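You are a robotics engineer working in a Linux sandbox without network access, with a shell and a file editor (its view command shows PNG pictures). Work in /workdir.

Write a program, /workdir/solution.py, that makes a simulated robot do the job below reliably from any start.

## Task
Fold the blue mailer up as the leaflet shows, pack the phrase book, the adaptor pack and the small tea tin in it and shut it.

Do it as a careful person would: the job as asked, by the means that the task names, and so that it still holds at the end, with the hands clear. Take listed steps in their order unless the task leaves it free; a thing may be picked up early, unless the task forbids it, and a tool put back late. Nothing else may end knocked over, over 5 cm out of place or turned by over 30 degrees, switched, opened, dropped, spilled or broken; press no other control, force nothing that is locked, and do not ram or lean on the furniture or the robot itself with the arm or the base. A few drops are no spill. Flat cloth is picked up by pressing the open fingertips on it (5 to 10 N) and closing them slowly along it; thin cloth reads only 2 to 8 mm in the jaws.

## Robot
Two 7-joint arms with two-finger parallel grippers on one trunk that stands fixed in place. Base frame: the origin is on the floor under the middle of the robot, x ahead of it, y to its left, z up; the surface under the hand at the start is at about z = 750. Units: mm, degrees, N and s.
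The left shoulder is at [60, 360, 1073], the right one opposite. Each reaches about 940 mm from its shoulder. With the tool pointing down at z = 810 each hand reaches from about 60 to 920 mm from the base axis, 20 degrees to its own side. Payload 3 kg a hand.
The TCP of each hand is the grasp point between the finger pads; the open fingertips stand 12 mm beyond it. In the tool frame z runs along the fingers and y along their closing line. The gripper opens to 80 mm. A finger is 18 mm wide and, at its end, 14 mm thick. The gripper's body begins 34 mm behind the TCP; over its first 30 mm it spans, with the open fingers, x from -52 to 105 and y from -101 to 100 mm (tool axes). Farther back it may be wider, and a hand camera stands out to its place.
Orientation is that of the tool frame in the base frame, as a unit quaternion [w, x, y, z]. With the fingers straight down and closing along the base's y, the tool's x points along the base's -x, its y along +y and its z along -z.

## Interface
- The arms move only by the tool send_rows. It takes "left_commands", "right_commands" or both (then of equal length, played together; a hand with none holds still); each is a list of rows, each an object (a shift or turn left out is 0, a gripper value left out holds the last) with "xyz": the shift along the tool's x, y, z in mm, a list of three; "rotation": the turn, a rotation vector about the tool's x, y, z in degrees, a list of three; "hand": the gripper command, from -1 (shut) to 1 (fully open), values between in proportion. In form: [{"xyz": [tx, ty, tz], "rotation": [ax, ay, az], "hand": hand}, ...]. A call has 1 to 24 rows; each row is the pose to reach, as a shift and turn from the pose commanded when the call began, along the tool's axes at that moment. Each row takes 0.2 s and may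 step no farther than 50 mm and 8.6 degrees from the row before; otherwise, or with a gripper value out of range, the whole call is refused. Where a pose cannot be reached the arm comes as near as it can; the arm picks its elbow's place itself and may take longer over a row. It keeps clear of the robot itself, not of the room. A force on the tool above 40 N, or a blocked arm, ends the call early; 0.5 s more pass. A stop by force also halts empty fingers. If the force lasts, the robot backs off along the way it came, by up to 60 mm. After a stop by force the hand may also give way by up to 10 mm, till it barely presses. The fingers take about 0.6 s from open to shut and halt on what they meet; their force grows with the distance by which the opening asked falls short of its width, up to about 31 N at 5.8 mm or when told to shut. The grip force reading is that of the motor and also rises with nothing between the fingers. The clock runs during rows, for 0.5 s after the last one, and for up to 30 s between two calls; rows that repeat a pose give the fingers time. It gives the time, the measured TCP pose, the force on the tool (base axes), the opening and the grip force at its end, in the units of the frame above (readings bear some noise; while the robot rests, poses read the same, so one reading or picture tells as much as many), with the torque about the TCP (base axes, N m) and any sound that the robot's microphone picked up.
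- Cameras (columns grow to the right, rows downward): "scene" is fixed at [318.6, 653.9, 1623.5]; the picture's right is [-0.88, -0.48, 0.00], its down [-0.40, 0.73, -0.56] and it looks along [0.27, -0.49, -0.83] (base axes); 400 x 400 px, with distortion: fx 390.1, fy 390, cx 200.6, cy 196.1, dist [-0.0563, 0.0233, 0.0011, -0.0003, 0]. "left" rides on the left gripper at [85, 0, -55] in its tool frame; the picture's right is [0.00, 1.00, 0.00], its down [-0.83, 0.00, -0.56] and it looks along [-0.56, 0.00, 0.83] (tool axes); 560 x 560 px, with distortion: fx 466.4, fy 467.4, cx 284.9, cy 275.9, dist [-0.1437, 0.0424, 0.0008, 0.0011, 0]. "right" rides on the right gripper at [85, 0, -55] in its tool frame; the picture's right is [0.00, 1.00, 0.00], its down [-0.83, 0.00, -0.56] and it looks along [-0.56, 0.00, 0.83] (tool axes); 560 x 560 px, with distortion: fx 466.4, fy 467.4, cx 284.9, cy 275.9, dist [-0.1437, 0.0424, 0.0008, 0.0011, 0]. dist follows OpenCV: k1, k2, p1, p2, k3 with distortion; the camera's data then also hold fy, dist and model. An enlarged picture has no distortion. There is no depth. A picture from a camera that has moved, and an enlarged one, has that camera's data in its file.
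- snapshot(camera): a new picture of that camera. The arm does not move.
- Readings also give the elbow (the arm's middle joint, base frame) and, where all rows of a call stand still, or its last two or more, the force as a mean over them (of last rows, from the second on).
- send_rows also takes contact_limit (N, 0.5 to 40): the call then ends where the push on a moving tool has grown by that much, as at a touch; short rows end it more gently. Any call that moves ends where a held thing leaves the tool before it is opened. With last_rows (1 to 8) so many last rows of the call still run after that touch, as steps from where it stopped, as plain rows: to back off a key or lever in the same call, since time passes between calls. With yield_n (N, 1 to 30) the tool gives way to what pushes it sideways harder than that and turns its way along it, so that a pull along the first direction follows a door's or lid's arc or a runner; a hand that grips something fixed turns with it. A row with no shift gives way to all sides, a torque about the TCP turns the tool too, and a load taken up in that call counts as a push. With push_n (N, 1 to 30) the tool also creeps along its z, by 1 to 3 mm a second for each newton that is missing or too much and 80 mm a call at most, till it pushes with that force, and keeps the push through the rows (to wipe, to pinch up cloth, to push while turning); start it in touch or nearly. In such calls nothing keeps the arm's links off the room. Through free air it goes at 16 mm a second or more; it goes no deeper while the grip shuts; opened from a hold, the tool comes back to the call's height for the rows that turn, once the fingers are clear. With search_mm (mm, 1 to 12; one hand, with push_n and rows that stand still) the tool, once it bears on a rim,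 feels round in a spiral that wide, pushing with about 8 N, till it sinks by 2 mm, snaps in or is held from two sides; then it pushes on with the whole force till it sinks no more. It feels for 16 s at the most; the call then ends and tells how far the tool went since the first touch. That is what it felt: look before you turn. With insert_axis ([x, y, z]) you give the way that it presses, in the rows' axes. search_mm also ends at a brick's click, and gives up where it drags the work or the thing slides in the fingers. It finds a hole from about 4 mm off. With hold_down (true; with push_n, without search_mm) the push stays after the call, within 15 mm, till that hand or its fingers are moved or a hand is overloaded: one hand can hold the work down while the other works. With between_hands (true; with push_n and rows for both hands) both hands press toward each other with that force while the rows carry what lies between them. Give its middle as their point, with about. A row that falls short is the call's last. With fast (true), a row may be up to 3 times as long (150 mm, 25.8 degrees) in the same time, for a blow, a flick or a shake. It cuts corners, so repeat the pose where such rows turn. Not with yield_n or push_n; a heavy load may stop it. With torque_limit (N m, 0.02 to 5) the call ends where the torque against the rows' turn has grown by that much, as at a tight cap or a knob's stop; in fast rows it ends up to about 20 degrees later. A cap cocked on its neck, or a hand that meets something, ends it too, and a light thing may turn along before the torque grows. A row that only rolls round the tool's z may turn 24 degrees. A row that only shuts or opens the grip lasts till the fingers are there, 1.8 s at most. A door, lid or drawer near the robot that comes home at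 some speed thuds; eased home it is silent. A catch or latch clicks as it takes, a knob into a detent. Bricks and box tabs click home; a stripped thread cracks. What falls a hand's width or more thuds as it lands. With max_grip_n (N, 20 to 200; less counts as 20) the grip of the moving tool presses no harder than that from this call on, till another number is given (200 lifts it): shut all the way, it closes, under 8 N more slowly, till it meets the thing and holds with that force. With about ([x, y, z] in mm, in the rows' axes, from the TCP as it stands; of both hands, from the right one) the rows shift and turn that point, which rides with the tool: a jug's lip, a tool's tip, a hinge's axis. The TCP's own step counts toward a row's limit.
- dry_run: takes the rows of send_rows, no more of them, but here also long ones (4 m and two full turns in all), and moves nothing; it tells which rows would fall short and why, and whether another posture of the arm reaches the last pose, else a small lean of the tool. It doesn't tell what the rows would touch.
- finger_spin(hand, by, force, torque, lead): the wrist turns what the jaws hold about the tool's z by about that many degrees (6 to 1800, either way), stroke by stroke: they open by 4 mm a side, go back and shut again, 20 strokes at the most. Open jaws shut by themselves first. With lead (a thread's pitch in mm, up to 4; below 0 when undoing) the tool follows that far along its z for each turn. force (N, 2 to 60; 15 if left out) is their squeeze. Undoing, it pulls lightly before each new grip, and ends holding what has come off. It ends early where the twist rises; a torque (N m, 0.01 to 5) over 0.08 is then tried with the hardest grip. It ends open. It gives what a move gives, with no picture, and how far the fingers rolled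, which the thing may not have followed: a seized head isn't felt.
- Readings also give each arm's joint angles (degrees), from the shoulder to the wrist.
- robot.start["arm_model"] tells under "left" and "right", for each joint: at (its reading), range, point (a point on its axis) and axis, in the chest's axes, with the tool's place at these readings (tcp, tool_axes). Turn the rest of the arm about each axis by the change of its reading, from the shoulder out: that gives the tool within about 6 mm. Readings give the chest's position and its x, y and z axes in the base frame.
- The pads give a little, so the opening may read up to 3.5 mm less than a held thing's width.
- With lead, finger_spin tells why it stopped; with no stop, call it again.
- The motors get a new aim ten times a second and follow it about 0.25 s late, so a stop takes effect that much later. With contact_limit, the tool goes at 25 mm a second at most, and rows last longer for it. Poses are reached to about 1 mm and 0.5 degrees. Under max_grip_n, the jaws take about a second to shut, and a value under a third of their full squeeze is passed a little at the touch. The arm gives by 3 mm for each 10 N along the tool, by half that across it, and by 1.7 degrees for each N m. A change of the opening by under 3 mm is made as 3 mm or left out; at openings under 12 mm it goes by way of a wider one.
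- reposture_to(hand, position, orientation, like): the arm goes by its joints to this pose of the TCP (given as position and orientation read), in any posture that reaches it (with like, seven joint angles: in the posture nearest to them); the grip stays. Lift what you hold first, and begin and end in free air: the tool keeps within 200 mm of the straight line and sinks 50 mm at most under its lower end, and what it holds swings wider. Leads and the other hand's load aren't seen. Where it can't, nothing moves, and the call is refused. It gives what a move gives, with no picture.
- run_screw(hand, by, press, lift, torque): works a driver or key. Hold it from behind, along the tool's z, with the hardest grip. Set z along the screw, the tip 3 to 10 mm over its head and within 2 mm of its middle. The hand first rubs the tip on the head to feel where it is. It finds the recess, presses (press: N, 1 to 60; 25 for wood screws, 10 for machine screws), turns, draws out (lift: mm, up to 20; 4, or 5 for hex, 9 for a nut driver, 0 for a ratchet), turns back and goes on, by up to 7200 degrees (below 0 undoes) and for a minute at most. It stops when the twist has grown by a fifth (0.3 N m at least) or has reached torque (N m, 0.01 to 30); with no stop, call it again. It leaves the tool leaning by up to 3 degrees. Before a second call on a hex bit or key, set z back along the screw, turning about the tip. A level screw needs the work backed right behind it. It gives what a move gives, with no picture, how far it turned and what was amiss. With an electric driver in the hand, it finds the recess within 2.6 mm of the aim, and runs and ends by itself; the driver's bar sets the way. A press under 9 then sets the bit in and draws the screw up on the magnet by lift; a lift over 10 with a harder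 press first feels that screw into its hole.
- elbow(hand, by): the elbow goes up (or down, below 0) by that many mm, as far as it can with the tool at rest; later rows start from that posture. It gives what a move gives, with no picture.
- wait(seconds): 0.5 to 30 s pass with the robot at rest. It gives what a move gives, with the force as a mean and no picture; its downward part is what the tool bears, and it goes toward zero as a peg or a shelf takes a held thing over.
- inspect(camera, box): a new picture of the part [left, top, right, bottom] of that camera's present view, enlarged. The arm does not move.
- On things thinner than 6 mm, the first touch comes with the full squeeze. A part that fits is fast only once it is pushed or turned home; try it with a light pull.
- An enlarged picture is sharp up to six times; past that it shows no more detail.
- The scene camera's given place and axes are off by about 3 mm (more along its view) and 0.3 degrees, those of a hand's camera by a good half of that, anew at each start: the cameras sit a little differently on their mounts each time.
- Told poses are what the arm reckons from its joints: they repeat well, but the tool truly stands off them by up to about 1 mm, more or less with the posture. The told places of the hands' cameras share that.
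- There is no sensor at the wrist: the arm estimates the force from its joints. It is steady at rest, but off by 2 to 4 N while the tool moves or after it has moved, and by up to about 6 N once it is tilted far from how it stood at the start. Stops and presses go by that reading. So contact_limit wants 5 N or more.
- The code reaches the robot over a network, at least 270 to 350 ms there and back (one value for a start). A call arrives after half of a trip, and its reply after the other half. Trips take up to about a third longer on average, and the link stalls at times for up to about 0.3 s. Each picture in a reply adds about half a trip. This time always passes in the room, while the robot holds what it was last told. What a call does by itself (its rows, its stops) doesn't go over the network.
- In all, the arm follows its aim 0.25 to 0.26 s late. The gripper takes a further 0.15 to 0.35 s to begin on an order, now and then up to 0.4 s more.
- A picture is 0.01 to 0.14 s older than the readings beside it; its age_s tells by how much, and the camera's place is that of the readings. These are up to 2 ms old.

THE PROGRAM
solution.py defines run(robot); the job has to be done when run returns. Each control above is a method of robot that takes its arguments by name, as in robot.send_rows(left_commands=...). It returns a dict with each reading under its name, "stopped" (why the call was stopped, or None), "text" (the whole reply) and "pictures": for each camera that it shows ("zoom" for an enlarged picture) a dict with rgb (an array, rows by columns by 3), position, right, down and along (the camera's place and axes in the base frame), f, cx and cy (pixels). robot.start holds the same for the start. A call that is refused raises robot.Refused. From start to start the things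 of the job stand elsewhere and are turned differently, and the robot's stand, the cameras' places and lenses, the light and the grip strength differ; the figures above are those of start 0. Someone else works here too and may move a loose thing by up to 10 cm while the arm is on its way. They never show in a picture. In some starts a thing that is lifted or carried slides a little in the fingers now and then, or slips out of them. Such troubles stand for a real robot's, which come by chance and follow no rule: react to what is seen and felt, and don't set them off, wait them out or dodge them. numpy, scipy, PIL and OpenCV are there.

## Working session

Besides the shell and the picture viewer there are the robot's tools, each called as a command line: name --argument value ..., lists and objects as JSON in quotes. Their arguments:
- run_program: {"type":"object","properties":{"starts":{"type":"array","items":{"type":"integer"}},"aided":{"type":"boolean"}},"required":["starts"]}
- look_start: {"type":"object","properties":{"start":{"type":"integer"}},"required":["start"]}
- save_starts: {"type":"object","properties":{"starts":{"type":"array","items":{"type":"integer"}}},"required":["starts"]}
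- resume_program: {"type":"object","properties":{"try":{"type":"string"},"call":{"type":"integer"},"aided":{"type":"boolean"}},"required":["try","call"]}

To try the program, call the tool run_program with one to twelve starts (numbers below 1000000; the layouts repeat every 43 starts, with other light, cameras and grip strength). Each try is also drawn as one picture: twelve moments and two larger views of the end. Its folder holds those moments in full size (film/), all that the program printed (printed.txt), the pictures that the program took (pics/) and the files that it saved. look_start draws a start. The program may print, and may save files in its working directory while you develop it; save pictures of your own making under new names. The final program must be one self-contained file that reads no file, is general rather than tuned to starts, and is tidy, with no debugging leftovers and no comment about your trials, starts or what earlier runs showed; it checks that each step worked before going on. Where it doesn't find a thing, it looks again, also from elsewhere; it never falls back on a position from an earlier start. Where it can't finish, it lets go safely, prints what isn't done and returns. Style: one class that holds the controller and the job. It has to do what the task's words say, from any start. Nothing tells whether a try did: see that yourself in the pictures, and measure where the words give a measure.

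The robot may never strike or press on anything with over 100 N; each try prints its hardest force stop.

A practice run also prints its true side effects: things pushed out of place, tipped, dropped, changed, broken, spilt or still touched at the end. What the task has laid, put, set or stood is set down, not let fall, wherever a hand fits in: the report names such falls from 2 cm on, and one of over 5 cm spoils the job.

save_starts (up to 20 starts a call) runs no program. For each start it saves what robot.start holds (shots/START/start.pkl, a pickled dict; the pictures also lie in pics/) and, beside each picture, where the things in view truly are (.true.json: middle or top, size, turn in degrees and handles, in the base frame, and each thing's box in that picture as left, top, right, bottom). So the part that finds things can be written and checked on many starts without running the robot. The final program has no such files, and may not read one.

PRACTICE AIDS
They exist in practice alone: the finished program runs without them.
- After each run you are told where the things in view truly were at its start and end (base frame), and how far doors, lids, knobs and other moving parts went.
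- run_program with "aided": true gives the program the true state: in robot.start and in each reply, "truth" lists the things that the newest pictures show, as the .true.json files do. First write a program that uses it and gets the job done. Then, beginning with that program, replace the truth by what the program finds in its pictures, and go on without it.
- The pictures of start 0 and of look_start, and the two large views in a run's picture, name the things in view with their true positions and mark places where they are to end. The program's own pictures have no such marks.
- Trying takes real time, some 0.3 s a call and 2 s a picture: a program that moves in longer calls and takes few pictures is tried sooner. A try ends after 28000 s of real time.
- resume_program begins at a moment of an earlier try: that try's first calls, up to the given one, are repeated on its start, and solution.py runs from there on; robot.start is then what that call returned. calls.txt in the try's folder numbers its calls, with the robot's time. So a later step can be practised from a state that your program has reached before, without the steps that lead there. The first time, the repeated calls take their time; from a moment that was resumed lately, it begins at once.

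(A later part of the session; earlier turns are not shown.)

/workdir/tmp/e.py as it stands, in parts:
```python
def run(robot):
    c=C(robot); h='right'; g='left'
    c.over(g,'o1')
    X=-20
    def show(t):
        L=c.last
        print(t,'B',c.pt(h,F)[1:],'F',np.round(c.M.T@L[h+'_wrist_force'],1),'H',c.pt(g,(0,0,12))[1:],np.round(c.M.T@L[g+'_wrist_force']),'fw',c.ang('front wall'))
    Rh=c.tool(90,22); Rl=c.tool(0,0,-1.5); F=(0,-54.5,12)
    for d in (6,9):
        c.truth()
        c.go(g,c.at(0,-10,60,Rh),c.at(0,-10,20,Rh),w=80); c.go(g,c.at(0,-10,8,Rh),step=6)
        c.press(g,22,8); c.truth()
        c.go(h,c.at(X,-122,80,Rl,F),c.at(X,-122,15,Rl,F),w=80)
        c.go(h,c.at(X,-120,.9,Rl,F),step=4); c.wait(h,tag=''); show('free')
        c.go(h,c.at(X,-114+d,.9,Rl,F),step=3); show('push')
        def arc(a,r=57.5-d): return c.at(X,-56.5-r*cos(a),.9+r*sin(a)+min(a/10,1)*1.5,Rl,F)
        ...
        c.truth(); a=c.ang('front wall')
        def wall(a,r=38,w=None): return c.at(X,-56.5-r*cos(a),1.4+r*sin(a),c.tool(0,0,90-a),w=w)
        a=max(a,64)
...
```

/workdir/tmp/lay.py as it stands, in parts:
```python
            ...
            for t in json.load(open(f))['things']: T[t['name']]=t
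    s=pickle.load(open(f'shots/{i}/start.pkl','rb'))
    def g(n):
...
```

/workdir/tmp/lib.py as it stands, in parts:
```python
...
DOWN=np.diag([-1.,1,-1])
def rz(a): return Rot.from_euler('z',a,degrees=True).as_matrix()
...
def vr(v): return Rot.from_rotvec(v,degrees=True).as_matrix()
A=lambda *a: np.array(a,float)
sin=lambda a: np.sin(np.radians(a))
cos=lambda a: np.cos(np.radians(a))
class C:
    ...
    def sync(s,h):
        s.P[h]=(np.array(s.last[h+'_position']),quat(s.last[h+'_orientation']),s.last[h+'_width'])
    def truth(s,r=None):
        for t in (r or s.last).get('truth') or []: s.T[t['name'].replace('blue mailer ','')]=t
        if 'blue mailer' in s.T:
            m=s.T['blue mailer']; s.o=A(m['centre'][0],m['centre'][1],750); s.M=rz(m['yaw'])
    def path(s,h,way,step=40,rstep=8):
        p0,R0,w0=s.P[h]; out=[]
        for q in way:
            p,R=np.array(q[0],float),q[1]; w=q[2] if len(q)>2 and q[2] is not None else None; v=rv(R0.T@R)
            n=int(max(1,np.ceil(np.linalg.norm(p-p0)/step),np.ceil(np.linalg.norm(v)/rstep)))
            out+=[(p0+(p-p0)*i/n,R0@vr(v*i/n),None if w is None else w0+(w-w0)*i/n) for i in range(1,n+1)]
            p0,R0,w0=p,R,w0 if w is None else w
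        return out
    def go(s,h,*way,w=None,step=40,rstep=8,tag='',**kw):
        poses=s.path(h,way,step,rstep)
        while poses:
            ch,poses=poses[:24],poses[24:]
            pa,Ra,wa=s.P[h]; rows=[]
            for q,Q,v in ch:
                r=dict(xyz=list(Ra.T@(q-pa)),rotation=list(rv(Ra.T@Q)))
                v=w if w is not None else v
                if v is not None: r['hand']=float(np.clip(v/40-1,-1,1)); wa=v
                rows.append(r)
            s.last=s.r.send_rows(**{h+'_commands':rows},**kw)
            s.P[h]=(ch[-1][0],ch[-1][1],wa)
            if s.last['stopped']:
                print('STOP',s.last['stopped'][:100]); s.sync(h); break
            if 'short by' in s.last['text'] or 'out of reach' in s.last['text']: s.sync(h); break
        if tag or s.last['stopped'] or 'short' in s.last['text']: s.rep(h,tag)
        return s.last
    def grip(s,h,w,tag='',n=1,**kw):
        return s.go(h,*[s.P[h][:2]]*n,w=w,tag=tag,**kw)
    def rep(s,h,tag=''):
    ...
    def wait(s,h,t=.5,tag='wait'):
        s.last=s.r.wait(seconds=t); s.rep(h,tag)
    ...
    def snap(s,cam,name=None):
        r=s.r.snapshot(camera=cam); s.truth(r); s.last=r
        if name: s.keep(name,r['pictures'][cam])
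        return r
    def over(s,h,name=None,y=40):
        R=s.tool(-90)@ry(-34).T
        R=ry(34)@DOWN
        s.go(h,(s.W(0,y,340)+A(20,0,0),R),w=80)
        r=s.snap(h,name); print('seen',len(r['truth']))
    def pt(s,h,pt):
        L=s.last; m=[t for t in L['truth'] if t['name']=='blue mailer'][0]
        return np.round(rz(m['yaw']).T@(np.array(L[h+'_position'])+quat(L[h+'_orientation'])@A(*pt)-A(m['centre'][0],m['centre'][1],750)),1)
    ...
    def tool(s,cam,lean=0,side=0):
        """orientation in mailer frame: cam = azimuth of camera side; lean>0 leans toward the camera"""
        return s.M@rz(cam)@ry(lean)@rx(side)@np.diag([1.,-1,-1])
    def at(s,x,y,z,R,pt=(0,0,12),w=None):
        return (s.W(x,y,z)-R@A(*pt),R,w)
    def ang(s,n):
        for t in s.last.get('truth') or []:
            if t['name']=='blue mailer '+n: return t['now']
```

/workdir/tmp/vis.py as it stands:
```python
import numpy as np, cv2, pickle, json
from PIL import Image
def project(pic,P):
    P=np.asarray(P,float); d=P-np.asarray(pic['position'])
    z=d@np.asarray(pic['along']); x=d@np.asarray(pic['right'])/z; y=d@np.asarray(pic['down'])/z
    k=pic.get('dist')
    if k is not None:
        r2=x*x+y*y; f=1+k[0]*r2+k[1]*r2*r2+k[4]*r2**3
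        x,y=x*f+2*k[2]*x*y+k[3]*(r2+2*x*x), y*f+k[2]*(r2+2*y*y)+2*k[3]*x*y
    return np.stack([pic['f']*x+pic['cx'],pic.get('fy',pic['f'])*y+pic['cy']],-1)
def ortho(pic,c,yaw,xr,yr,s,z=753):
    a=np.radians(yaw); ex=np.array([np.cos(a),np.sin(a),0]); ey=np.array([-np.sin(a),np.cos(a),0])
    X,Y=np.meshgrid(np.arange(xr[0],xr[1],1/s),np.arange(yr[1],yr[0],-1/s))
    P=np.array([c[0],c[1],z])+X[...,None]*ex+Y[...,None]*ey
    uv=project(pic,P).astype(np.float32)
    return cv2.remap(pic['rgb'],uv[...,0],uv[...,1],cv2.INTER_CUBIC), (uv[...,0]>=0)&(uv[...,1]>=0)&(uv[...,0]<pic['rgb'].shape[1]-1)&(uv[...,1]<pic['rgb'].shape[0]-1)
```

```bash
cd /workdir; cat > tmp/kin.py <<'EOF'
import numpy as np, pickle
from scipy.spatial.transform import Rotation as Rot
def rot(ax,a):
    K=np.array([[0,-ax[2],ax[1]],[ax[2],0,-ax[0]],[-ax[1],ax[0],0]]); return np.eye(3)+np.sin(a)*K+(1-np.cos(a))*K@K
class Arm:
    def __init__(s,start,h):
        m=start['arm_model'][h]; s.q0=np.radians(m['at']); s.lim=np.radians(m['range'])
        C=np.array(start['chest axes']).T; o=np.array(start['chest position'])
        s.pt=np.array(m['point'])@C.T+o; s.ax=np.array(m['axis'])@C.T; s.ax/=np.linalg.norm(s.ax,axis=1)[:,None]
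        s.tcp=C@np.array(m['tcp'])+o; s.R=C@np.array(m['tool_axes']).T
    def fk(s,q):
        R=np.eye(3); t=np.zeros(3); P=[];Z=[]
        for i in range(7):
            p=R@s.pt[i]+t; z=R@s.ax[i]; P.append(p); Z.append(z)
            r=rot(z,q[i]-s.q0[i]); R=r@R; t=r@(t-p)+p
        return R@s.tcp+t,R@s.R,np.array(P),np.array(Z)
    def ik(s,p,R,q,it=60,rest=None):
        q=q.copy()
        for _ in range(it):
            t,Q,P,Z=s.fk(q); e=np.r_[(p-t)/300,Rot.from_matrix(R@Q.T).as_rotvec()]
            J=np.r_[np.cross(Z,t-P).T/300,Z.T]; Ji=J.T@np.linalg.inv(J@J.T+1e-3*np.eye(6))
            mid=s.lim.mean(1); half=(s.lim[:,1]-s.lim[:,0])/2; u=(q-mid)/half
            d=Ji@e+(np.eye(7)-Ji@J)@(-.1*u**7)
            d*=min(1,.3/max(abs(d).max(),1e-9)); q=np.clip(q+d,s.lim[:,0],s.lim[:,1])
            if np.linalg.norm(e)<1e-3: break
        return q,np.linalg.norm(e)*300
EOF
python3 - <<'EOF'
import sys; sys.path.insert(0,'tmp')
from kin import *; from lib import rz,ry,rx,DOWN
s=pickle.load(open('shots/18/start.pkl','rb'))
print(s['arm_model']['right']['range'],s['arm_model']['right']['at'])
np.set_printoptions(linewidth=200,suppress=True,precision=0)
for h in ('left','right'):
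  a=Arm(s,h)
  for p in ((480,50,770),(400,0,770)):
    for sg in (1,-1):
        q=a.q0; out=[]
        for i in range(0,200,10):
            q,e=a.ik(np.array(p),rz(sg*i)@DOWN,q)
            if e>2: break
        print(h,p,sg*i,np.degrees(q))
EOF
grep -o "joint.angles[^]]*]" runs/022_start18/calls.txt | head -3; head -5 runs/022_start18/calls.txt
```

```text
[[-164.0, 164.0], [-99.0, 99.0], [-164.0, 164.0], [6.0, 174.0], [-164.0, 164.0], [-33.0, 179.0], [-209.0, 119.0]] [2.26, -17.16, 4.71, 140.64, 1.63, 56.47, 5.9]
left (480, 50, 770) 140 [108.  73. -70. 124.  86.  64. 119.]
left (480, 50, 770) -190 [  -9.   39.   40.  127.  -52.   32. -118.]
left (400, 0, 770) 130 [121.  69. -69. 129.  86.  61. 119.]
left (400, 0, 770) -190 [  -3.   38.   43.  132.  -56.   30. -105.]
right (480, 50, 770) 190 [  -2.   50.   46.  113.  -56.   42. -111.]
right (480, 50, 770) -120 [107.  73. -68. 111.  81.  64. 119.]
right (400, 0, 770) 190 [  -7.   41.   47.  131.  -60.   33. -103.]
right (400, 0, 770) -130 [121.  69. -69. 129.  86.  61. 119.]
1 1.7 s send_rows
2 2.0 s snapshot
3 6.0 s send_rows
4 7.3 s send_rows
5 9.7 s send_rows
```

```bash
cd /workdir
python3 - <<'EOF'
s=open('tmp/lib.py').read()
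s=s.replace("""        p0,R0,w0=s.P[h]; out=[]
        for q in way:""","""        p0,R0,w0=s.P[h]; out=[]
        sg=1 if h=='left' else -1
        def az(p,R):
            v=np.cross(R[:,2],A(0,0,-1)); n=np.linalg.norm(v)
            x=vr(v/max(n,1e-9)*np.degrees(np.arctan2(n,-R[2,2])))@R[:,0]
            cut=np.degrees(np.arctan2(p[1]-sg*360,p[0]-60))-sg*45
            return (np.degrees(np.arctan2(x[1],x[0]))-cut)%360+cut
        a0,a1=az(p0,R0),az(*way[0][:2])
        if abs(a1-a0)>150:
            way=[(p0+(np.array(way[0][0])-p0)*f,rz(a0+(a1-a0)*f-180)@DOWN) for f in (1/3,2/3)]+list(way)
        for q in way:""")
s=s.replace("s.sync(h); break\n        if tag","s.sync(h); s.rep(h,'SHORT'); raise SystemExit\n        if tag")
open('tmp/lib.py','w').write(s)
s=open('tmp/e.py').read()
s=s.replace("Rl=c.tool(0,0,-1.5); F=(0,-54.5,12)","Rl=c.tool(180,0,1.5); F=(0,54.5,12)").replace("c.tool(0,0,90-a)","c.tool(180,0,a-90)")
open('tmp/e.py','w').write(s)
EOF
cat tmp/lib.py tmp/e.py > solution.py
```

```text
(no output)
```

run_program --starts '[18]' --aided true

```text
start 18: the program ran to its end; ended at 41 s after 24 calls; force stops 7, the hardest at 67 N; side effects: none; picture: runs/023_start18/film.png
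truly, at the start (base frame, mm): blue mailer middle [481.0, 73.0, 751.0], turned 8.0 degrees; phrase book middle [441.0, -316.0, 762.0], turned 159.0 degrees; blue mailer inside top [480.0, 77.0, 753.0], turned 8.0 degrees; adaptor pack middle [480.0, -229.0, 763.0], turned 152.0 degrees; small tea tin middle [514.0, -154.0, 762.0], turned 156.0 degrees; gift tray middle [473.0, -245.0, 754.0], turned 156.0 degrees; blue mailer right back ear middle [583.0, 173.0, 751.0], turned to 0.0 degrees (shut 90.0, open 0.0); blue mailer back wall middle [469.0, 158.0, 751.0], turned to -0.0 degrees (shut 90.0, open 0.0); blue mailer right outer wall middle [602.0, 90.0, 751.0], turned to -0.0 degrees (shut 90.0, open 0.0); blue mailer right lid wing middle [559.0, 256.0, 751.0], turned to 0.0 degrees (shut 90.0, open 0.0); blue mailer right wall top middle [634.0, 95.0, 751.0], turned to 0.0 degrees (shut 90.0, open 0.0); blue mailer lid middle [457.0, 241.0, 751.0], turned to -0.0 degrees (shut 90.0, open 0.0); blue mailer right inner wall middle [666.0, 100.0, 751.0], turned to 0.0 degrees (shut 90.0, open 0.0); blue mailer right front ear middle [607.0, 6.0, 751.0], turned to -0.0 degrees (shut 90.0, open 0.0); blue mailer front wall middle [493.0, -12.0, 751.0], turned to 0.0 degrees (shut 90.0, open 0.0); leaflet middle [818.0, 230.0, 883.0], turned -90.0 degrees
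truly, at the end (base frame, mm): blue mailer middle [486.0, 68.0, 751.0], turned 9.0 degrees; blue mailer inside top [485.0, 72.0, 753.0], turned 9.0 degrees; adaptor pack middle [481.0, -227.0, 763.0], turned 152.0 degrees; small tea tin middle [512.0, -143.0, 762.0], turned 156.0 degrees; blue mailer front wall middle [499.0, -16.0, 752.0], turned to 0.0 degrees (shut 90.0, open 0.0); blue mailer back wall middle [473.0, 153.0, 751.0], turned to -0.0 degrees (shut 90.0, open 0.0); blue mailer left outer wall middle [365.0, 50.0, 752.0], turned to 0.0 degrees (shut 90.0, open 0.0); gift tray middle [474.0, -244.0, 754.0], turned 156.0 degrees; blue mailer right outer wall middle [607.0, 87.0, 752.0], turned to 0.0 degrees (shut 90.0, open 0.0); blue mailer left front ear middle [385.0, -32.0, 752.0], turned to 0.0 degrees (shut 90.0, open 0.0); blue mailer left back ear middle [360.0, 134.0, 752.0], turned to 0.0 degrees (shut 90.0, open 0.0); blue mailer right front ear middle [612.0, 2.0, 752.0], turned to 0.0 degrees (shut 90.0, open 0.0); blue mailer right back ear middle [587.0, 169.0, 752.0], turned to 0.0 degrees (shut 90.0, open 0.0); blue mailer left wall top middle [333.0, 45.0, 752.0], turned to -0.0 degrees (shut 90.0, open 0.0); blue mailer right wall top middle [639.0, 91.0, 752.0], turned to -0.0 degrees (shut 90.0, open 0.0); blue mailer lid middle [461.0, 236.0, 752.0], turned to 0.0 degrees (shut 90.0, open 0.0)
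truly, parts that move: blue mailer right back ear turns from 90 (shut) to 0 (open) degrees: 0 at the start, 0 to 0 on the way, 0 at the end; blue mailer back wall turns from 90 (shut) to 0 (open) degrees: -0 at the start, -0 to -0 on the way, -0 at the end; blue mailer right outer wall turns from 90 (shut) to 0 (open) degrees: -0 at the start, -0 to -0 on the way, 0 at the end; blue mailer right lid wing turns from 90 (shut) to 0 (open) degrees: 0 at the start, 0 to 0 on the way, 0 at the end; blue mailer right wall top turns from 90 (shut) to 0 (open) degrees: 0 at the start, 0 to 0 on the way, -0 at the end; blue mailer lid turns from 90 (shut) to 0 (open) degrees: -0 at the start, -0 to -0 on the way, 0 at the end; blue mailer right inner wall turns from 90 (shut) to 0 (open) degrees: 0 at the start, 0 to 0 on the way, 0 at the end; blue mailer right front ear turns from 90 (shut) to 0 (open) degrees: -0 at the start, -0 to -0 on the way, 0 at the end
seen 16
press l e 0,0,0 r 0,0,0 F -4,5,22 w80.1 g0 | 1,-1,1 8 0 
STOP stopped in row 10 (right hand): the force on the tool passed its limit at 56 N (the readings are fro
 r e 0,0,0 r 0,0,0 F 1,-1,1 w79.9 g0 oF -1,-0,4 | 0,0,1 8 0 
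 r e 1,-1,15 r -3,-1,-1 F -7,-6,35 w80.1 g0 | 0,0,1 8 0 
free B [-121.7   13.5] F [-7.  -6.2 35.3] H [-10.2   6.8] [ 0. -1. -0.] fw 0.0
STOP stopped in row 3 (right hand): the force on the tool passed its limit at 43 N (the readings are from
 r e 0,0,0 r 0,0,0 F 1,-0,-0 w80.1 g0 | -0,-1,2 8 0 
push B [-120.9   12.9] F [ 1.5 -0.4 -0.5] H [-9.6  6.9] [ 0. -1. -1.] fw 0.0
STOP stopped in row 3 (right hand): the force on the tool passed its limit at 51 N (the readings are from
 r e 0,0,0 r 0,0,0 F 1,-1,3 w80.1 g0 | 1,-1,1 8 0 
a6 B [-118.8   15.2] F [ 1.  -0.7  2.6] H [-9.1  7. ] [-2. -0.  1.] fw 0.0
off r e -1,1,-1 r 0,-0,0 F 1,-1,-2 w80.1 g0 | 1,-1,1 8 0 
press l e 0,0,0 r 0,0,0 F -3,4,22 w80.1 g0 | 1,-1,1 8 0 
STOP stopped in row 4 (right hand): the force on the tool passed its limit at 67 N (the readings are from
 r e 0,0,0 r 0,0,0 F 1,-0,-0 w80.1 g0 | 0,0,2 8 0 
STOP stopped in row 5 (right hand): the force on the tool passed its limit at 43 N (the readings are from
 r e 0,0,0 r 0,0,0 F 2,0,0 w80.1 g0 | 1,-1,2 8 0 
 r e 0,0,0 r 0,-0,0 F 1,-1,3 w80.1 g0 | 1,-1,1 8 0 
free B [-118.3   14.2] F [ 0.6 -0.9  3.5] H [-10.    6.6] [-1. -2.  1.] fw 0.0
STOP stopped in row 7 (right hand): the force on the tool passed its limit at 46 N (the readings are from
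 r e 0,0,0 r 0,0,0 F -0,-2,4 w80.1 g0 oF -1,-3,1 | 1,-1,1 9 0 
push B [-111.7   14.1] F [-0.1 -1.6  3.9] H [-10.1   6.6] [-1. -3.  1.] fw 0.0
STOP stopped in row 2 (right hand): the force on the tool passed its limit at 45 N (the readings are from
 r e 0,0,0 r 0,0,0 F 0,-0,2 w80.1 g0 | 2,-2,2 9 0 
a6 B [-108.5   15.2] F [ 0.  -0.4  1.6] H [-8.7  6.7] [-1. -2.  0.] fw 0.0
off r e -1,-0,-1 r 1,-0,0 F 1,-2,-0 w80.1 g0 | 2,-2,1 9 0
```

```bash
cd /workdir; cat > tmp/mos.py <<'EOF'
import sys,pickle,json,numpy as np,cv2
sys.path.insert(0,'tmp')
from vis import *
def mosaic(i,s=.3):
    st=pickle.load(open(f'shots/{i}/start.pkl','rb'))
    # robot view: up = +X, right = -Y
    img=None
    for c in ('scene',):
        o,m=ortho(st['pictures'][c],(0,0),-90,(-800,600),(100,1150),s,750)
        img=o*m[...,None]
    img=np.ascontiguousarray(img)
    for X in range(200,1200,200): cv2.line(img,(0,int((1150-X)*s)),(8,int((1150-X)*s)),(255,255,0)); cv2.putText(img,str(X),(9,int((1150-X)*s)+4),0,.35,(255,255,0))
    for Y in range(-400,800,200): cv2.line(img,(int((800-Y)*s),img.shape[0]-8),(int((800-Y)*s),img.shape[0]),(255,255,0)); cv2.putText(img,str(Y),(int((800-Y)*s)-10,img.shape[0]-10),0,.35,(255,255,0))
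    cv2.putText(img,str(i),(380,15),0,.6,(255,0,0),2)
    return img
ims=[mosaic(int(a)) for a in sys.argv[1:]]
Image.fromarray(np.vstack([np.hstack(ims[i:i+4]) for i in range(0,len(ims),4)])).save('tmp/m.png')
EOF
python3 tmp/mos.py 0 1 2 4 6 7 10 18 20 23 25 26
```

```text
(no output)
```

View /workdir/tmp/m.png

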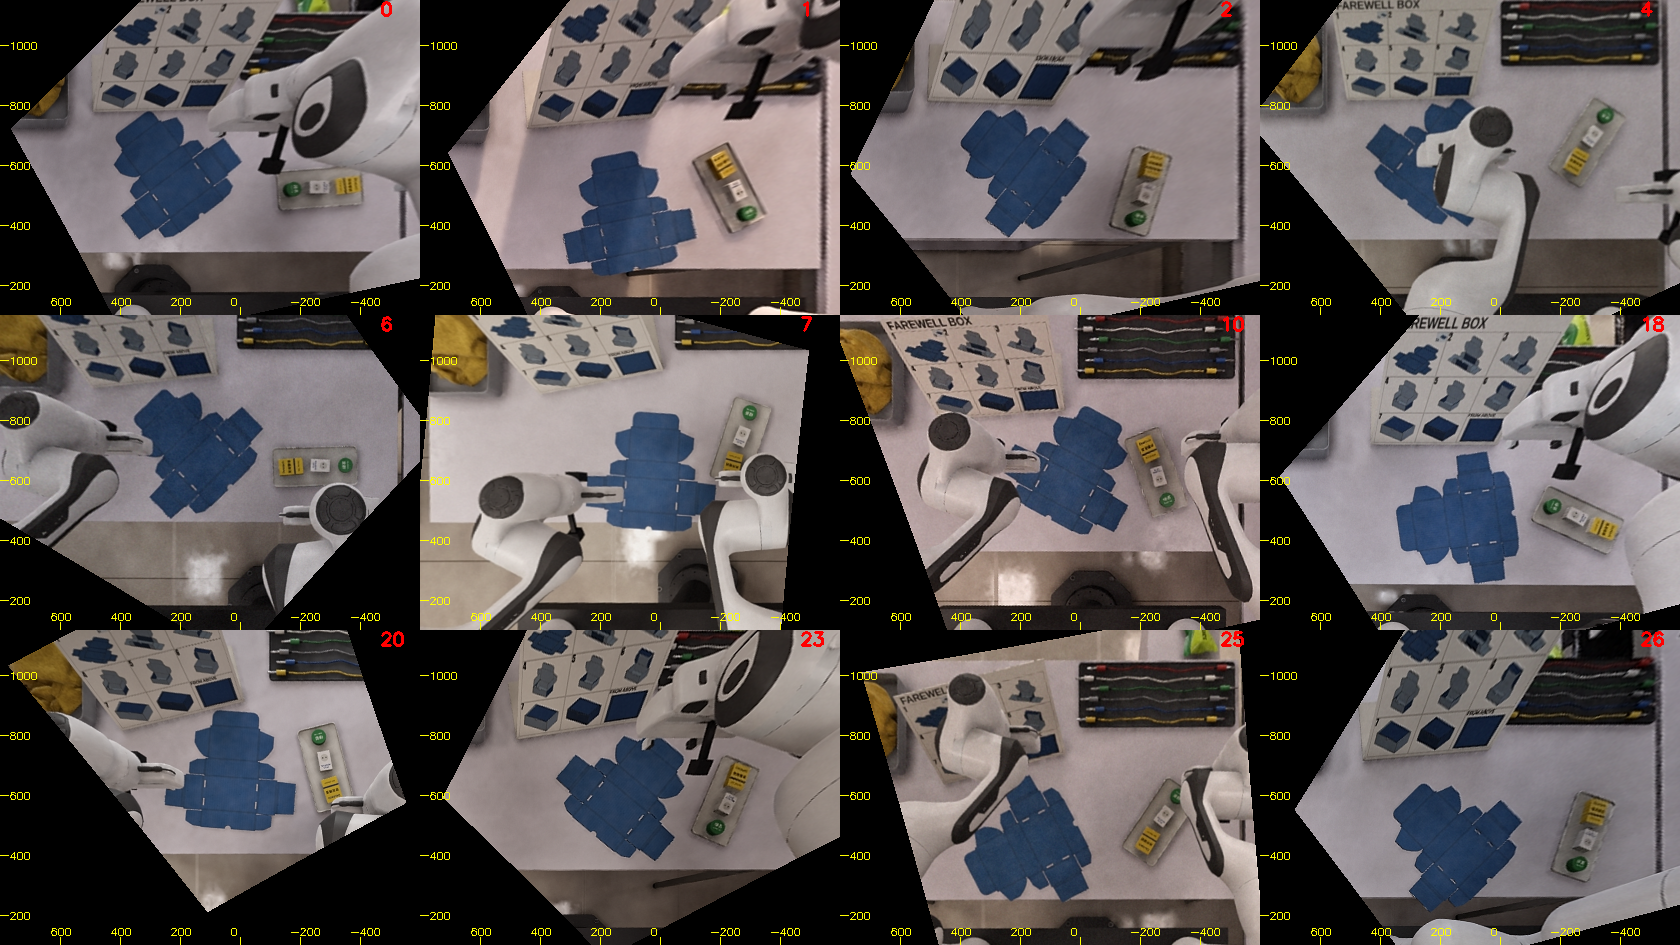

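```bash
cd /workdir
python3 - <<'EOF'
s=open('tmp/lib.py').read()
s=s.replace("print('STOP',s.last['stopped'][:100]); s.sync(h); break","""print('STOP',s.last['stopped'][:100]); s.sync(h)
                if not soft: s.rep(h,'stop'); raise SystemExit
                break""").replace("rstep=8,tag='',**kw","rstep=8,tag='',soft=False,**kw")
s+='''    def drag(s,h,X,Y,yaw,N=5,cam=90,y=20):
        s.truth(); R=s.tool(cam)
        s.go(h,s.at(0,y,60,R),s.at(0,y,14,R),w=80); s.go(h,s.at(0,y,2.5-N/2.1,R),step=4,tag='dragpress')
        o0=s.o.copy(); y0=np.degrees(np.arctan2(s.M[1,0],s.M[0,0])); way=[]
        n=int(max(np.linalg.norm(A(X,Y,750)-o0)/10,abs(yaw-y0)/4))+1
        for f in np.linspace(0,1,n+1)[1:]:
            s.o=o0+(A(X,Y,750)-o0)*f; s.M=rz(y0+(yaw-y0)*f); way.append(s.at(0,y,2.5-N/2.1,s.tool(cam)))
        s.go(h,*way,tag='drag'); s.go(h,s.at(0,y,30,s.tool(cam)),tag='dragged'); s.truth()
'''
open('tmp/lib.py','w').write(s)
s=open('tmp/e.py').read()
s=s.replace("    X=-20\n","    c.drag(g,420,220,0)\n    X=-20\n")
open('tmp/e.py','w').write(s)
EOF
cat tmp/lib.py tmp/e.py > solution.py
```

```text
(no output)
```

run_program --starts '[18]' --aided true

```text
start 18: the program ran to its end; ended at 43 s after 24 calls; force stops 2, the hardest at 46 N; side effects: gift box is still touched; picture: runs/024_start18/film.png
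truly, at the start (base frame, mm): blue mailer middle [481.0, 73.0, 751.0], turned 8.0 degrees; phrase book middle [441.0, -316.0, 762.0], turned 159.0 degrees; blue mailer inside top [480.0, 77.0, 753.0], turned 8.0 degrees; adaptor pack middle [480.0, -229.0, 763.0], turned 152.0 degrees; small tea tin middle [514.0, -154.0, 762.0], turned 156.0 degrees; gift tray middle [473.0, -245.0, 754.0], turned 156.0 degrees; blue mailer right back ear middle [583.0, 173.0, 751.0], turned to 0.0 degrees (shut 90.0, open 0.0); blue mailer back wall middle [469.0, 158.0, 751.0], turned to -0.0 degrees (shut 90.0, open 0.0); blue mailer right outer wall middle [602.0, 90.0, 751.0], turned to -0.0 degrees (shut 90.0, open 0.0); blue mailer right lid wing middle [559.0, 256.0, 751.0], turned to 0.0 degrees (shut 90.0, open 0.0); blue mailer right wall top middle [634.0, 95.0, 751.0], turned to 0.0 degrees (shut 90.0, open 0.0); blue mailer lid middle [457.0, 241.0, 751.0], turned to -0.0 degrees (shut 90.0, open 0.0); blue mailer right inner wall middle [666.0, 100.0, 751.0], turned to 0.0 degrees (shut 90.0, open 0.0); blue mailer right front ear middle [607.0, 6.0, 751.0], turned to -0.0 degrees (shut 90.0, open 0.0); blue mailer front wall middle [493.0, -12.0, 751.0], turned to 0.0 degrees (shut 90.0, open 0.0); leaflet middle [818.0, 230.0, 883.0], turned -90.0 degrees
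truly, at the end (base frame, mm): blue mailer middle [442.0, 193.0, 751.0], turned -1.0 degrees; blue mailer inside top [442.0, 197.0, 753.0], turned -1.0 degrees; small tea tin middle [514.0, -154.0, 762.0], turned 156.0 degrees; blue mailer front wall middle [441.0, 107.0, 752.0], turned to 0.0 degrees (shut 90.0, open 0.0); blue mailer back wall middle [443.0, 278.0, 751.0], turned to -0.0 degrees (shut 90.0, open 0.0); blue mailer left outer wall middle [319.0, 194.0, 752.0], turned to 0.0 degrees (shut 90.0, open 0.0); blue mailer right outer wall middle [564.0, 191.0, 752.0], turned to 0.0 degrees (shut 90.0, open 0.0); blue mailer left front ear middle [326.0, 109.0, 752.0], turned to 0.1 degrees (shut 90.0, open 0.0); blue mailer right front ear middle [556.0, 107.0, 752.0], turned to 0.1 degrees (shut 90.0, open 0.0); blue mailer left back ear middle [328.0, 278.0, 752.0], turned to 0.1 degrees (shut 90.0, open 0.0); blue mailer right back ear middle [557.0, 276.0, 752.0], turned to 0.1 degrees (shut 90.0, open 0.0); blue mailer left wall top middle [287.0, 194.0, 752.0], turned to -0.0 degrees (shut 90.0, open 0.0); blue mailer right wall top middle [597.0, 191.0, 752.0], turned to 0.0 degrees (shut 90.0, open 0.0); blue mailer lid middle [443.0, 362.0, 752.0], turned to 0.0 degrees (shut 90.0, open 0.0); blue mailer left inner wall middle [255.0, 194.0, 752.0], turned to -0.0 degrees (shut 90.0, open 0.0); blue mailer right inner wall middle [628.0, 191.0, 752.0], turned to 0.0 degrees (shut 90.0, open 0.0)
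truly, parts that move: blue mailer right back ear turns from 90 (shut) to 0 (open) degrees: 0 at the start, 0 to 0.1 on the way, 0.1 at the end; blue mailer back wall turns from 90 (shut) to 0 (open) degrees: -0 at the start, -0 to -0 on the way, -0 at the end; blue mailer right outer wall turns from 90 (shut) to 0 (open) degrees: -0 at the start, -0 to -0 on the way, 0 at the end; blue mailer right lid wing turns from 90 (shut) to 0 (open) degrees: 0 at the start, 0 to 0 on the way, 0 at the end; blue mailer right wall top turns from 90 (shut) to 0 (open) degrees: 0 at the start, 0 to 0 on the way, 0 at the end; blue mailer lid turns from 90 (shut) to 0 (open) degrees: -0 at the start, -0 to -0 on the way, 0 at the end; blue mailer right inner wall turns from 90 (shut) to 0 (open) degrees: 0 at the start, 0 to 0 on the way, 0 at the end; blue mailer right front ear turns from 90 (shut) to 0 (open) degrees: -0 at the start, -0 to 0.1 on the way, 0.1 at the end
seen 16
dragpress l e 1,0,3 r 0,0,0 F -2,0,8 w79.7 g0 | 0,0,1 8 0 
drag l e 0,-1,3 r -0,-0,0 F 3,-2,10 w79.9 g0 | 19,-42,2 0 0 
dragged l e -0,1,-0 r -0,-0,0 F -1,1,1 w80.1 g0 | 19,-42,2 0 0 
press l e 0,0,0 r 0,0,0 F -1,0,4 w79.7 g0 | -1,0,1 0 0 
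 r e -0,0,0 r 0,-0,0 F 2,-1,-1 w80.1 g0 | 1,0,1 0 0 
free B [-119.6    1.5] F [ 1.6 -1.3 -0.6] H [-9.8  6.8] [ 0. -1.  1.] fw 0.0
push B [-114.6    1.1] F [ 1.6 -1.5 -1.2] H [-16.8   6.8] [-0. -1.  1.] fw 0.0
a6 B [-114.9    7.7] F [ 0.8 -0.9 -1.3] H [-16.9   6.8] [ 0. -1.  1.] fw 0.0
off r e 0,-0,-0 r 0,-0,-0 F 1,0,-1 w80.1 g0 | 2,7,2 0 0 
press l e 0,0,0 r 0,0,0 F -4,5,23 w79.7 g0 | 0,0,1 0 0 
 r e -0,-1,-0 r 0,-0,0 F 1,0,-0 w80.1 g0 oF -4,6,23 | 0,0,1 0 0 
free B [-120.6    1.1] F [ 1.3  0.1 -0.1] H [-10.9   6.2] [-4.  6. 23.] fw 0.0
STOP stopped in row 5 (left hand): the force on the tool passed its limit at 46 N (the readings are from 
stop r e 0,0,0 r 0,0,0 F 2,-0,-0 w80.1 g0 | 2,8,1 -1 0
```

```bash
cd /workdir; cat > tmp/e.py <<'EOF'
import re
def run(robot):
    c=C(robot); g='left'
    c.over(g,'o1'); o0=c.o.copy()
    conds=[(20,22,0,0,80),(20,0,0,0,80),(20,0,25,0,80),(20,22,25,0,80),(8,0,0,0,80),(8,22,25,0,80),(20,15,25,10,0)]
    res={k:[] for k in conds}
    for rep in range(3):
      for k in conds:
        N,lean,yo,side,w=k
        c.truth(); R=c.tool(90+yo,lean,side); z0=2.5+9*sin(lean)*.9+14*sin(side)*.7
        c.go(g,c.at(0,0,25,R),w=w)
        for n in range(4):
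            c.go(g,c.at(0,0,z0+4,R),step=6)
            way=[c.at(0,0,z0-N/2.1*f,R) for f in (0,.3,.6,.9,1,1)]+[c.at(3*sin(40*i),3*sin(40*i),z0-N/2.1,R) for i in range(18)]
            pa,Ra,_=c.P[g]
            c.last=robot.send_rows(left_commands=[dict(xyz=list(Ra.T@(q[0]-pa))) for q in way]); c.P[g]=(way[-1][0],Ra,w)
            st=c.last['stopped']
            if st: c.sync(g); res[k].append('STOP r%s %sN'%tuple(re.findall(r'row (\d+).* at (\d+) N',st)[0]))
            else: res[k].append('%.0f'%c.last[g+'_wrist_force'][2])
        c.go(g,c.at(0,0,25,R))
    for k in conds: print(k,res[k])
    c.truth(); print(c.o-o0)
EOF
cat tmp/lib.py tmp/e.py > solution.py
```

```text
(no output)
```

run_program --starts '[19]' --aided true

```text
start 19: the program ran to its end; ended at 549 s after 213 calls; force stops 47, the hardest at 53 N; side effects: none; picture: runs/025_start19/film.png
truly, at the start (base frame, mm): blue mailer middle [539.0, 175.0, 751.0], turned -90.0 degrees; phrase book middle [656.0, -284.0, 762.0], turned 160.0 degrees; blue mailer inside top [543.0, 175.0, 753.0], turned -90.0 degrees; adaptor pack middle [693.0, -196.0, 763.0], turned 153.0 degrees; small tea tin middle [724.0, -120.0, 762.0], turned 157.0 degrees; blue mailer left outer wall middle [539.0, 298.0, 751.0], turned to -0.0 degrees (shut 90.0, open 0.0); blue mailer left wall top middle [538.0, 330.0, 751.0], turned to 0.0 degrees (shut 90.0, open 0.0); blue mailer left front ear middle [454.0, 290.0, 751.0], turned to -0.0 degrees (shut 90.0, open 0.0); blue mailer left back ear middle [623.0, 291.0, 751.0], turned to 0.0 degrees (shut 90.0, open 0.0); blue mailer left inner wall middle [538.0, 362.0, 751.0], turned to 0.0 degrees (shut 90.0, open 0.0); blue mailer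 front wall middle [454.0, 175.0, 751.0], turned to 0.0 degrees (shut 90.0, open 0.0); gift tray middle [686.0, -212.0, 754.0], turned 157.0 degrees; blue mailer back wall middle [625.0, 176.0, 751.0], turned to -0.0 degrees (shut 90.0, open 0.0); blue mailer left lid wing middle [709.0, 280.0, 751.0], turned to 0.0 degrees (shut 90.0, open 0.0); blue mailer lid middle [709.0, 176.0, 751.0], turned to -0.0 degrees (shut 90.0, open 0.0); blue mailer right outer wall middle [540.0, 53.0, 751.0], turned to -0.0 degrees (shut 90.0, open 0.0)
truly, at the end (base frame, mm): blue mailer middle [619.0, 158.0, 751.0], turned -89.0 degrees; phrase book middle [657.0, -285.0, 762.0], turned 160.0 degrees; blue mailer inside top [623.0, 158.0, 753.0], turned -89.0 degrees; adaptor pack middle [694.0, -197.0, 763.0], turned 153.0 degrees; small tea tin middle [726.0, -121.0, 762.0], turned 157.0 degrees; blue mailer back wall middle [705.0, 159.0, 752.0], turned to 0.0 degrees (shut 90.0, open 0.0); blue mailer front wall middle [534.0, 157.0, 752.0], turned to 0.0 degrees (shut 90.0, open 0.0); blue mailer right outer wall middle [620.0, 36.0, 752.0], turned to 0.0 degrees (shut 90.0, open 0.0); blue mailer left outer wall middle [618.0, 281.0, 752.0], turned to 0.0 degrees (shut 90.0, open 0.0); blue mailer right back ear middle [704.0, 44.0, 752.0], turned to 0.0 degrees (shut 90.0, open 0.0); blue mailer right front ear middle [536.0, 42.0, 752.0], turned to 0.0 degrees (shut 90.0, open 0.0); blue mailer left back ear middle [702.0, 274.0, 752.0], turned to 0.1 degrees (shut 90.0, open 0.0); blue mailer left front ear middle [534.0, 272.0, 752.0], turned to 0.0 degrees (shut 90.0, open 0.0); blue mailer right wall top middle [621.0, 3.0, 752.0], turned to 0.0 degrees (shut 90.0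, open 0.0); blue mailer left wall top middle [618.0, 313.0, 752.0], turned to -0.0 degrees (shut 90.0, open 0.0); blue mailer lid middle [789.0, 160.0, 752.0], turned to 0.0 degrees (shut 90.0, open 0.0)
truly, parts that move: blue mailer left outer wall turns from 90 (shut) to 0 (open) degrees: -0 at the start, -0 to 0.1 on the way, 0 at the end; blue mailer left wall top turns from 90 (shut) to 0 (open) degrees: 0 at the start, 0 to 0 on the way, -0 at the end; blue mailer left front ear turns from 90 (shut) to 0 (open) degrees: -0 at the start, -0 to -0 on the way, 0 at the end; blue mailer left back ear turns from 90 (shut) to 0 (open) degrees: 0 at the start, 0 to 0.1 on the way, 0.1 at the end; blue mailer left inner wall turns from 90 (shut) to 0 (open) degrees: 0 at the start, 0 to 0 on the way, 0 at the end; blue mailer front wall turns from 90 (shut) to 0 (open) degrees: 0 at the start, 0 to 0 on the way, 0 at the end; blue mailer back wall turns from 90 (shut) to 0 (open) degrees: -0 at the start, -0 to -0 on the way, 0 at the end; blue mailer left lid wing turns from 90 (shut) to 0 (open) degrees: 0 at the start, 0 to 0 on the way, 0 at the end
seen 16
(20, 22, 0, 0, 80) ['19', 'STOP r6 40N', 'STOP r14 40N', 'STOP r11 41N', 'STOP r10 40N', 'STOP r9 42N', 'STOP r9 40N', 'STOP r9 40N', '18', 'STOP r10 40N', 'STOP r9 40N', '23']
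(20, 0, 0, 0, 80) ['STOP r11 43N', 'STOP r14 40N', 'STOP r14 40N', 'STOP r11 40N', 'STOP r9 53N', 'STOP r10 40N', 'STOP r14 40N', 'STOP r10 40N', 'STOP r15 40N', 'STOP r16 40N', 'STOP r14 40N', 'STOP r10 40N']
(20, 0, 25, 0, 80) ['STOP r24 40N', 'STOP r14 40N', 'STOP r11 40N', 'STOP r10 40N', 'STOP r15 40N', 'STOP r5 40N', 'STOP r23 40N', 'STOP r24 40N', 'STOP r9 40N', 'STOP r9 40N', 'STOP r14 40N', 'STOP r11 40N']
(20, 22, 25, 0, 80) ['STOP r10 40N', 'STOP r10 40N', '20', 'STOP r5 40N', 'STOP r9 40N', 'STOP r10 42N', 'STOP r9 40N', 'STOP r10 40N', 'STOP r23 40N', 'STOP r14 40N', 'STOP r5 40N', 'STOP r14 40N']
(8, 0, 0, 0, 80) ['STOP r10 40N', '8', '9', '6', 'STOP r19 40N', 'STOP r12 40N', '7', '9', '11', '11', '10', '10']
(8, 22, 25, 0, 80) ['11', '10', '12', '11', '8', '11', '9', '11', '11', '11', '11', '12']
(20, 15, 25, 10, 0) ['18', '17', '18', '17', '15', '16', '19', '17', '17', '16', '17', '17']
[ 80. -17.   0.]
```

```bash
cd /workdir
python3 - <<'EOF'
s=open('tmp/lib.py').read()
i=s.index("    def drag")
s=s[:i]+'''    def drag(s,h,X,Y,yaw,N=7,cam=90,y=20,lean=15):
        s.truth(); T=lambda: s.tool(cam,lean); z=2.5+8*sin(lean)
        s.go(h,s.at(0,y,60,T()),s.at(0,y,16,T()),w=80); s.go(h,s.at(0,y,z-N/2.1,T()),step=4,tag='dragpress')
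        o0=s.o.copy(); y0=np.degrees(np.arctan2(s.M[1,0],s.M[0,0])); way=[]
        n=int(max(np.linalg.norm(A(X,Y,750)-o0)/10,abs(yaw-y0)/4))+1
        for f in np.linspace(0,1,n+1)[1:]:
            s.o=o0+(A(X,Y,750)-o0)*f; s.M=rz(y0+(yaw-y0)*f); way.append(s.at(0,y,z-N/2.1,T()))
        s.go(h,*way,tag='drag'); s.go(h,s.at(0,y,30,T()),tag='dragged'); s.truth()
'''
open('tmp/lib.py','w').write(s)
EOF
cat > tmp/e.py <<'EOF'
def run(robot):
    c=C(robot); h='right'; g='left'
    c.over(g,'o1')
    c.drag(g,420,220,0)
    X=-25
    def show(t):
        L=c.last
        print(t,'B',c.pt(h,F)[1:],'F',np.round(c.M.T@L[h+'_wrist_force'],1),'H',c.pt(g,(0,0,12))[1:],np.round(c.M.T@L[g+'_wrist_force']),'fw',c.ang('front wall'))
    Rl=c.tool(180,0,1.5); F=(0,54.5,12)
    for d,N,one in ((6,20,1),(6,11,0),(9,24,1)):
        c.truth(); Rh=c.tool(90,22,10*one); w=0 if one else 80; hx=X*one
        c.go(g,c.at(hx,-10,60,Rh),c.at(hx,-10,20,Rh),w=w); c.go(g,c.at(hx,-10,9,Rh),step=6)
        c.go(g,c.at(hx,-10,6+one-N/2.1,Rh),step=3); c.truth()
        c.go(h,c.at(X,-122,80,Rl,F),c.at(X,-122,15,Rl,F),w=80)
        c.go(h,c.at(X,-120,.6,Rl,F),step=4); c.wait(h,tag=''); show('free')
        c.go(h,c.at(X,-114+d,.6,Rl,F),step=3,soft=True); show('push')
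        def arc(a,r=57.5-d): return c.at(X,-56.5-r*cos(a),.6+r*sin(a)+min(a/10,1)*1.5,Rl,F)
        a0=0
        for a in (6,12,18,24,32,40,50,60):
            c.go(h,*[arc(b) for b in np.linspace(a0,a,4)[1:]],arc(a),arc(a),soft=True); show('a%d'%a); a0=a
            if c.ang('front wall')<1: break
        ok=c.ang('front wall')>30
        p,R,w=c.P[h]; c.go(h,(p+c.M@A(0,-12,12),R),step=4); c.go(h,(p+c.M@A(0,-60,60),R),tag='off')
        if ok: break
        c.go(g,c.at(hx,-10,30,Rh))
    else: return
    c.go(g,c.at(0,-10,60,Rh),c.at(0,150,200,Rh))
    X=-35
    for top in (70,90,105,120,130):
        c.truth(); a=c.ang('front wall')
        def wall(a,r=38,w=None): return c.at(X,-56.5-r*cos(a),1.4+r*sin(a),c.tool(180,0,a-90),w=w)
        a=max(a,64)
        c.go(h,wall(a,85),w=60); c.go(h,wall(a),step=15)
        c.grip(h,0,'pinch',max_grip_n=20)
        c.go(h,*[wall(b) for b in np.linspace(a,top,10)],wall(top),wall(top),tag='to%d'%top)
        c.grip(h,60,n=3)
        c.go(h,wall(top,85),tag='out')
    c.wait(h,20)
    c.snap('scene','end')
EOF
cat tmp/lib.py tmp/e.py > solution.py
```

```text
(no output)
```

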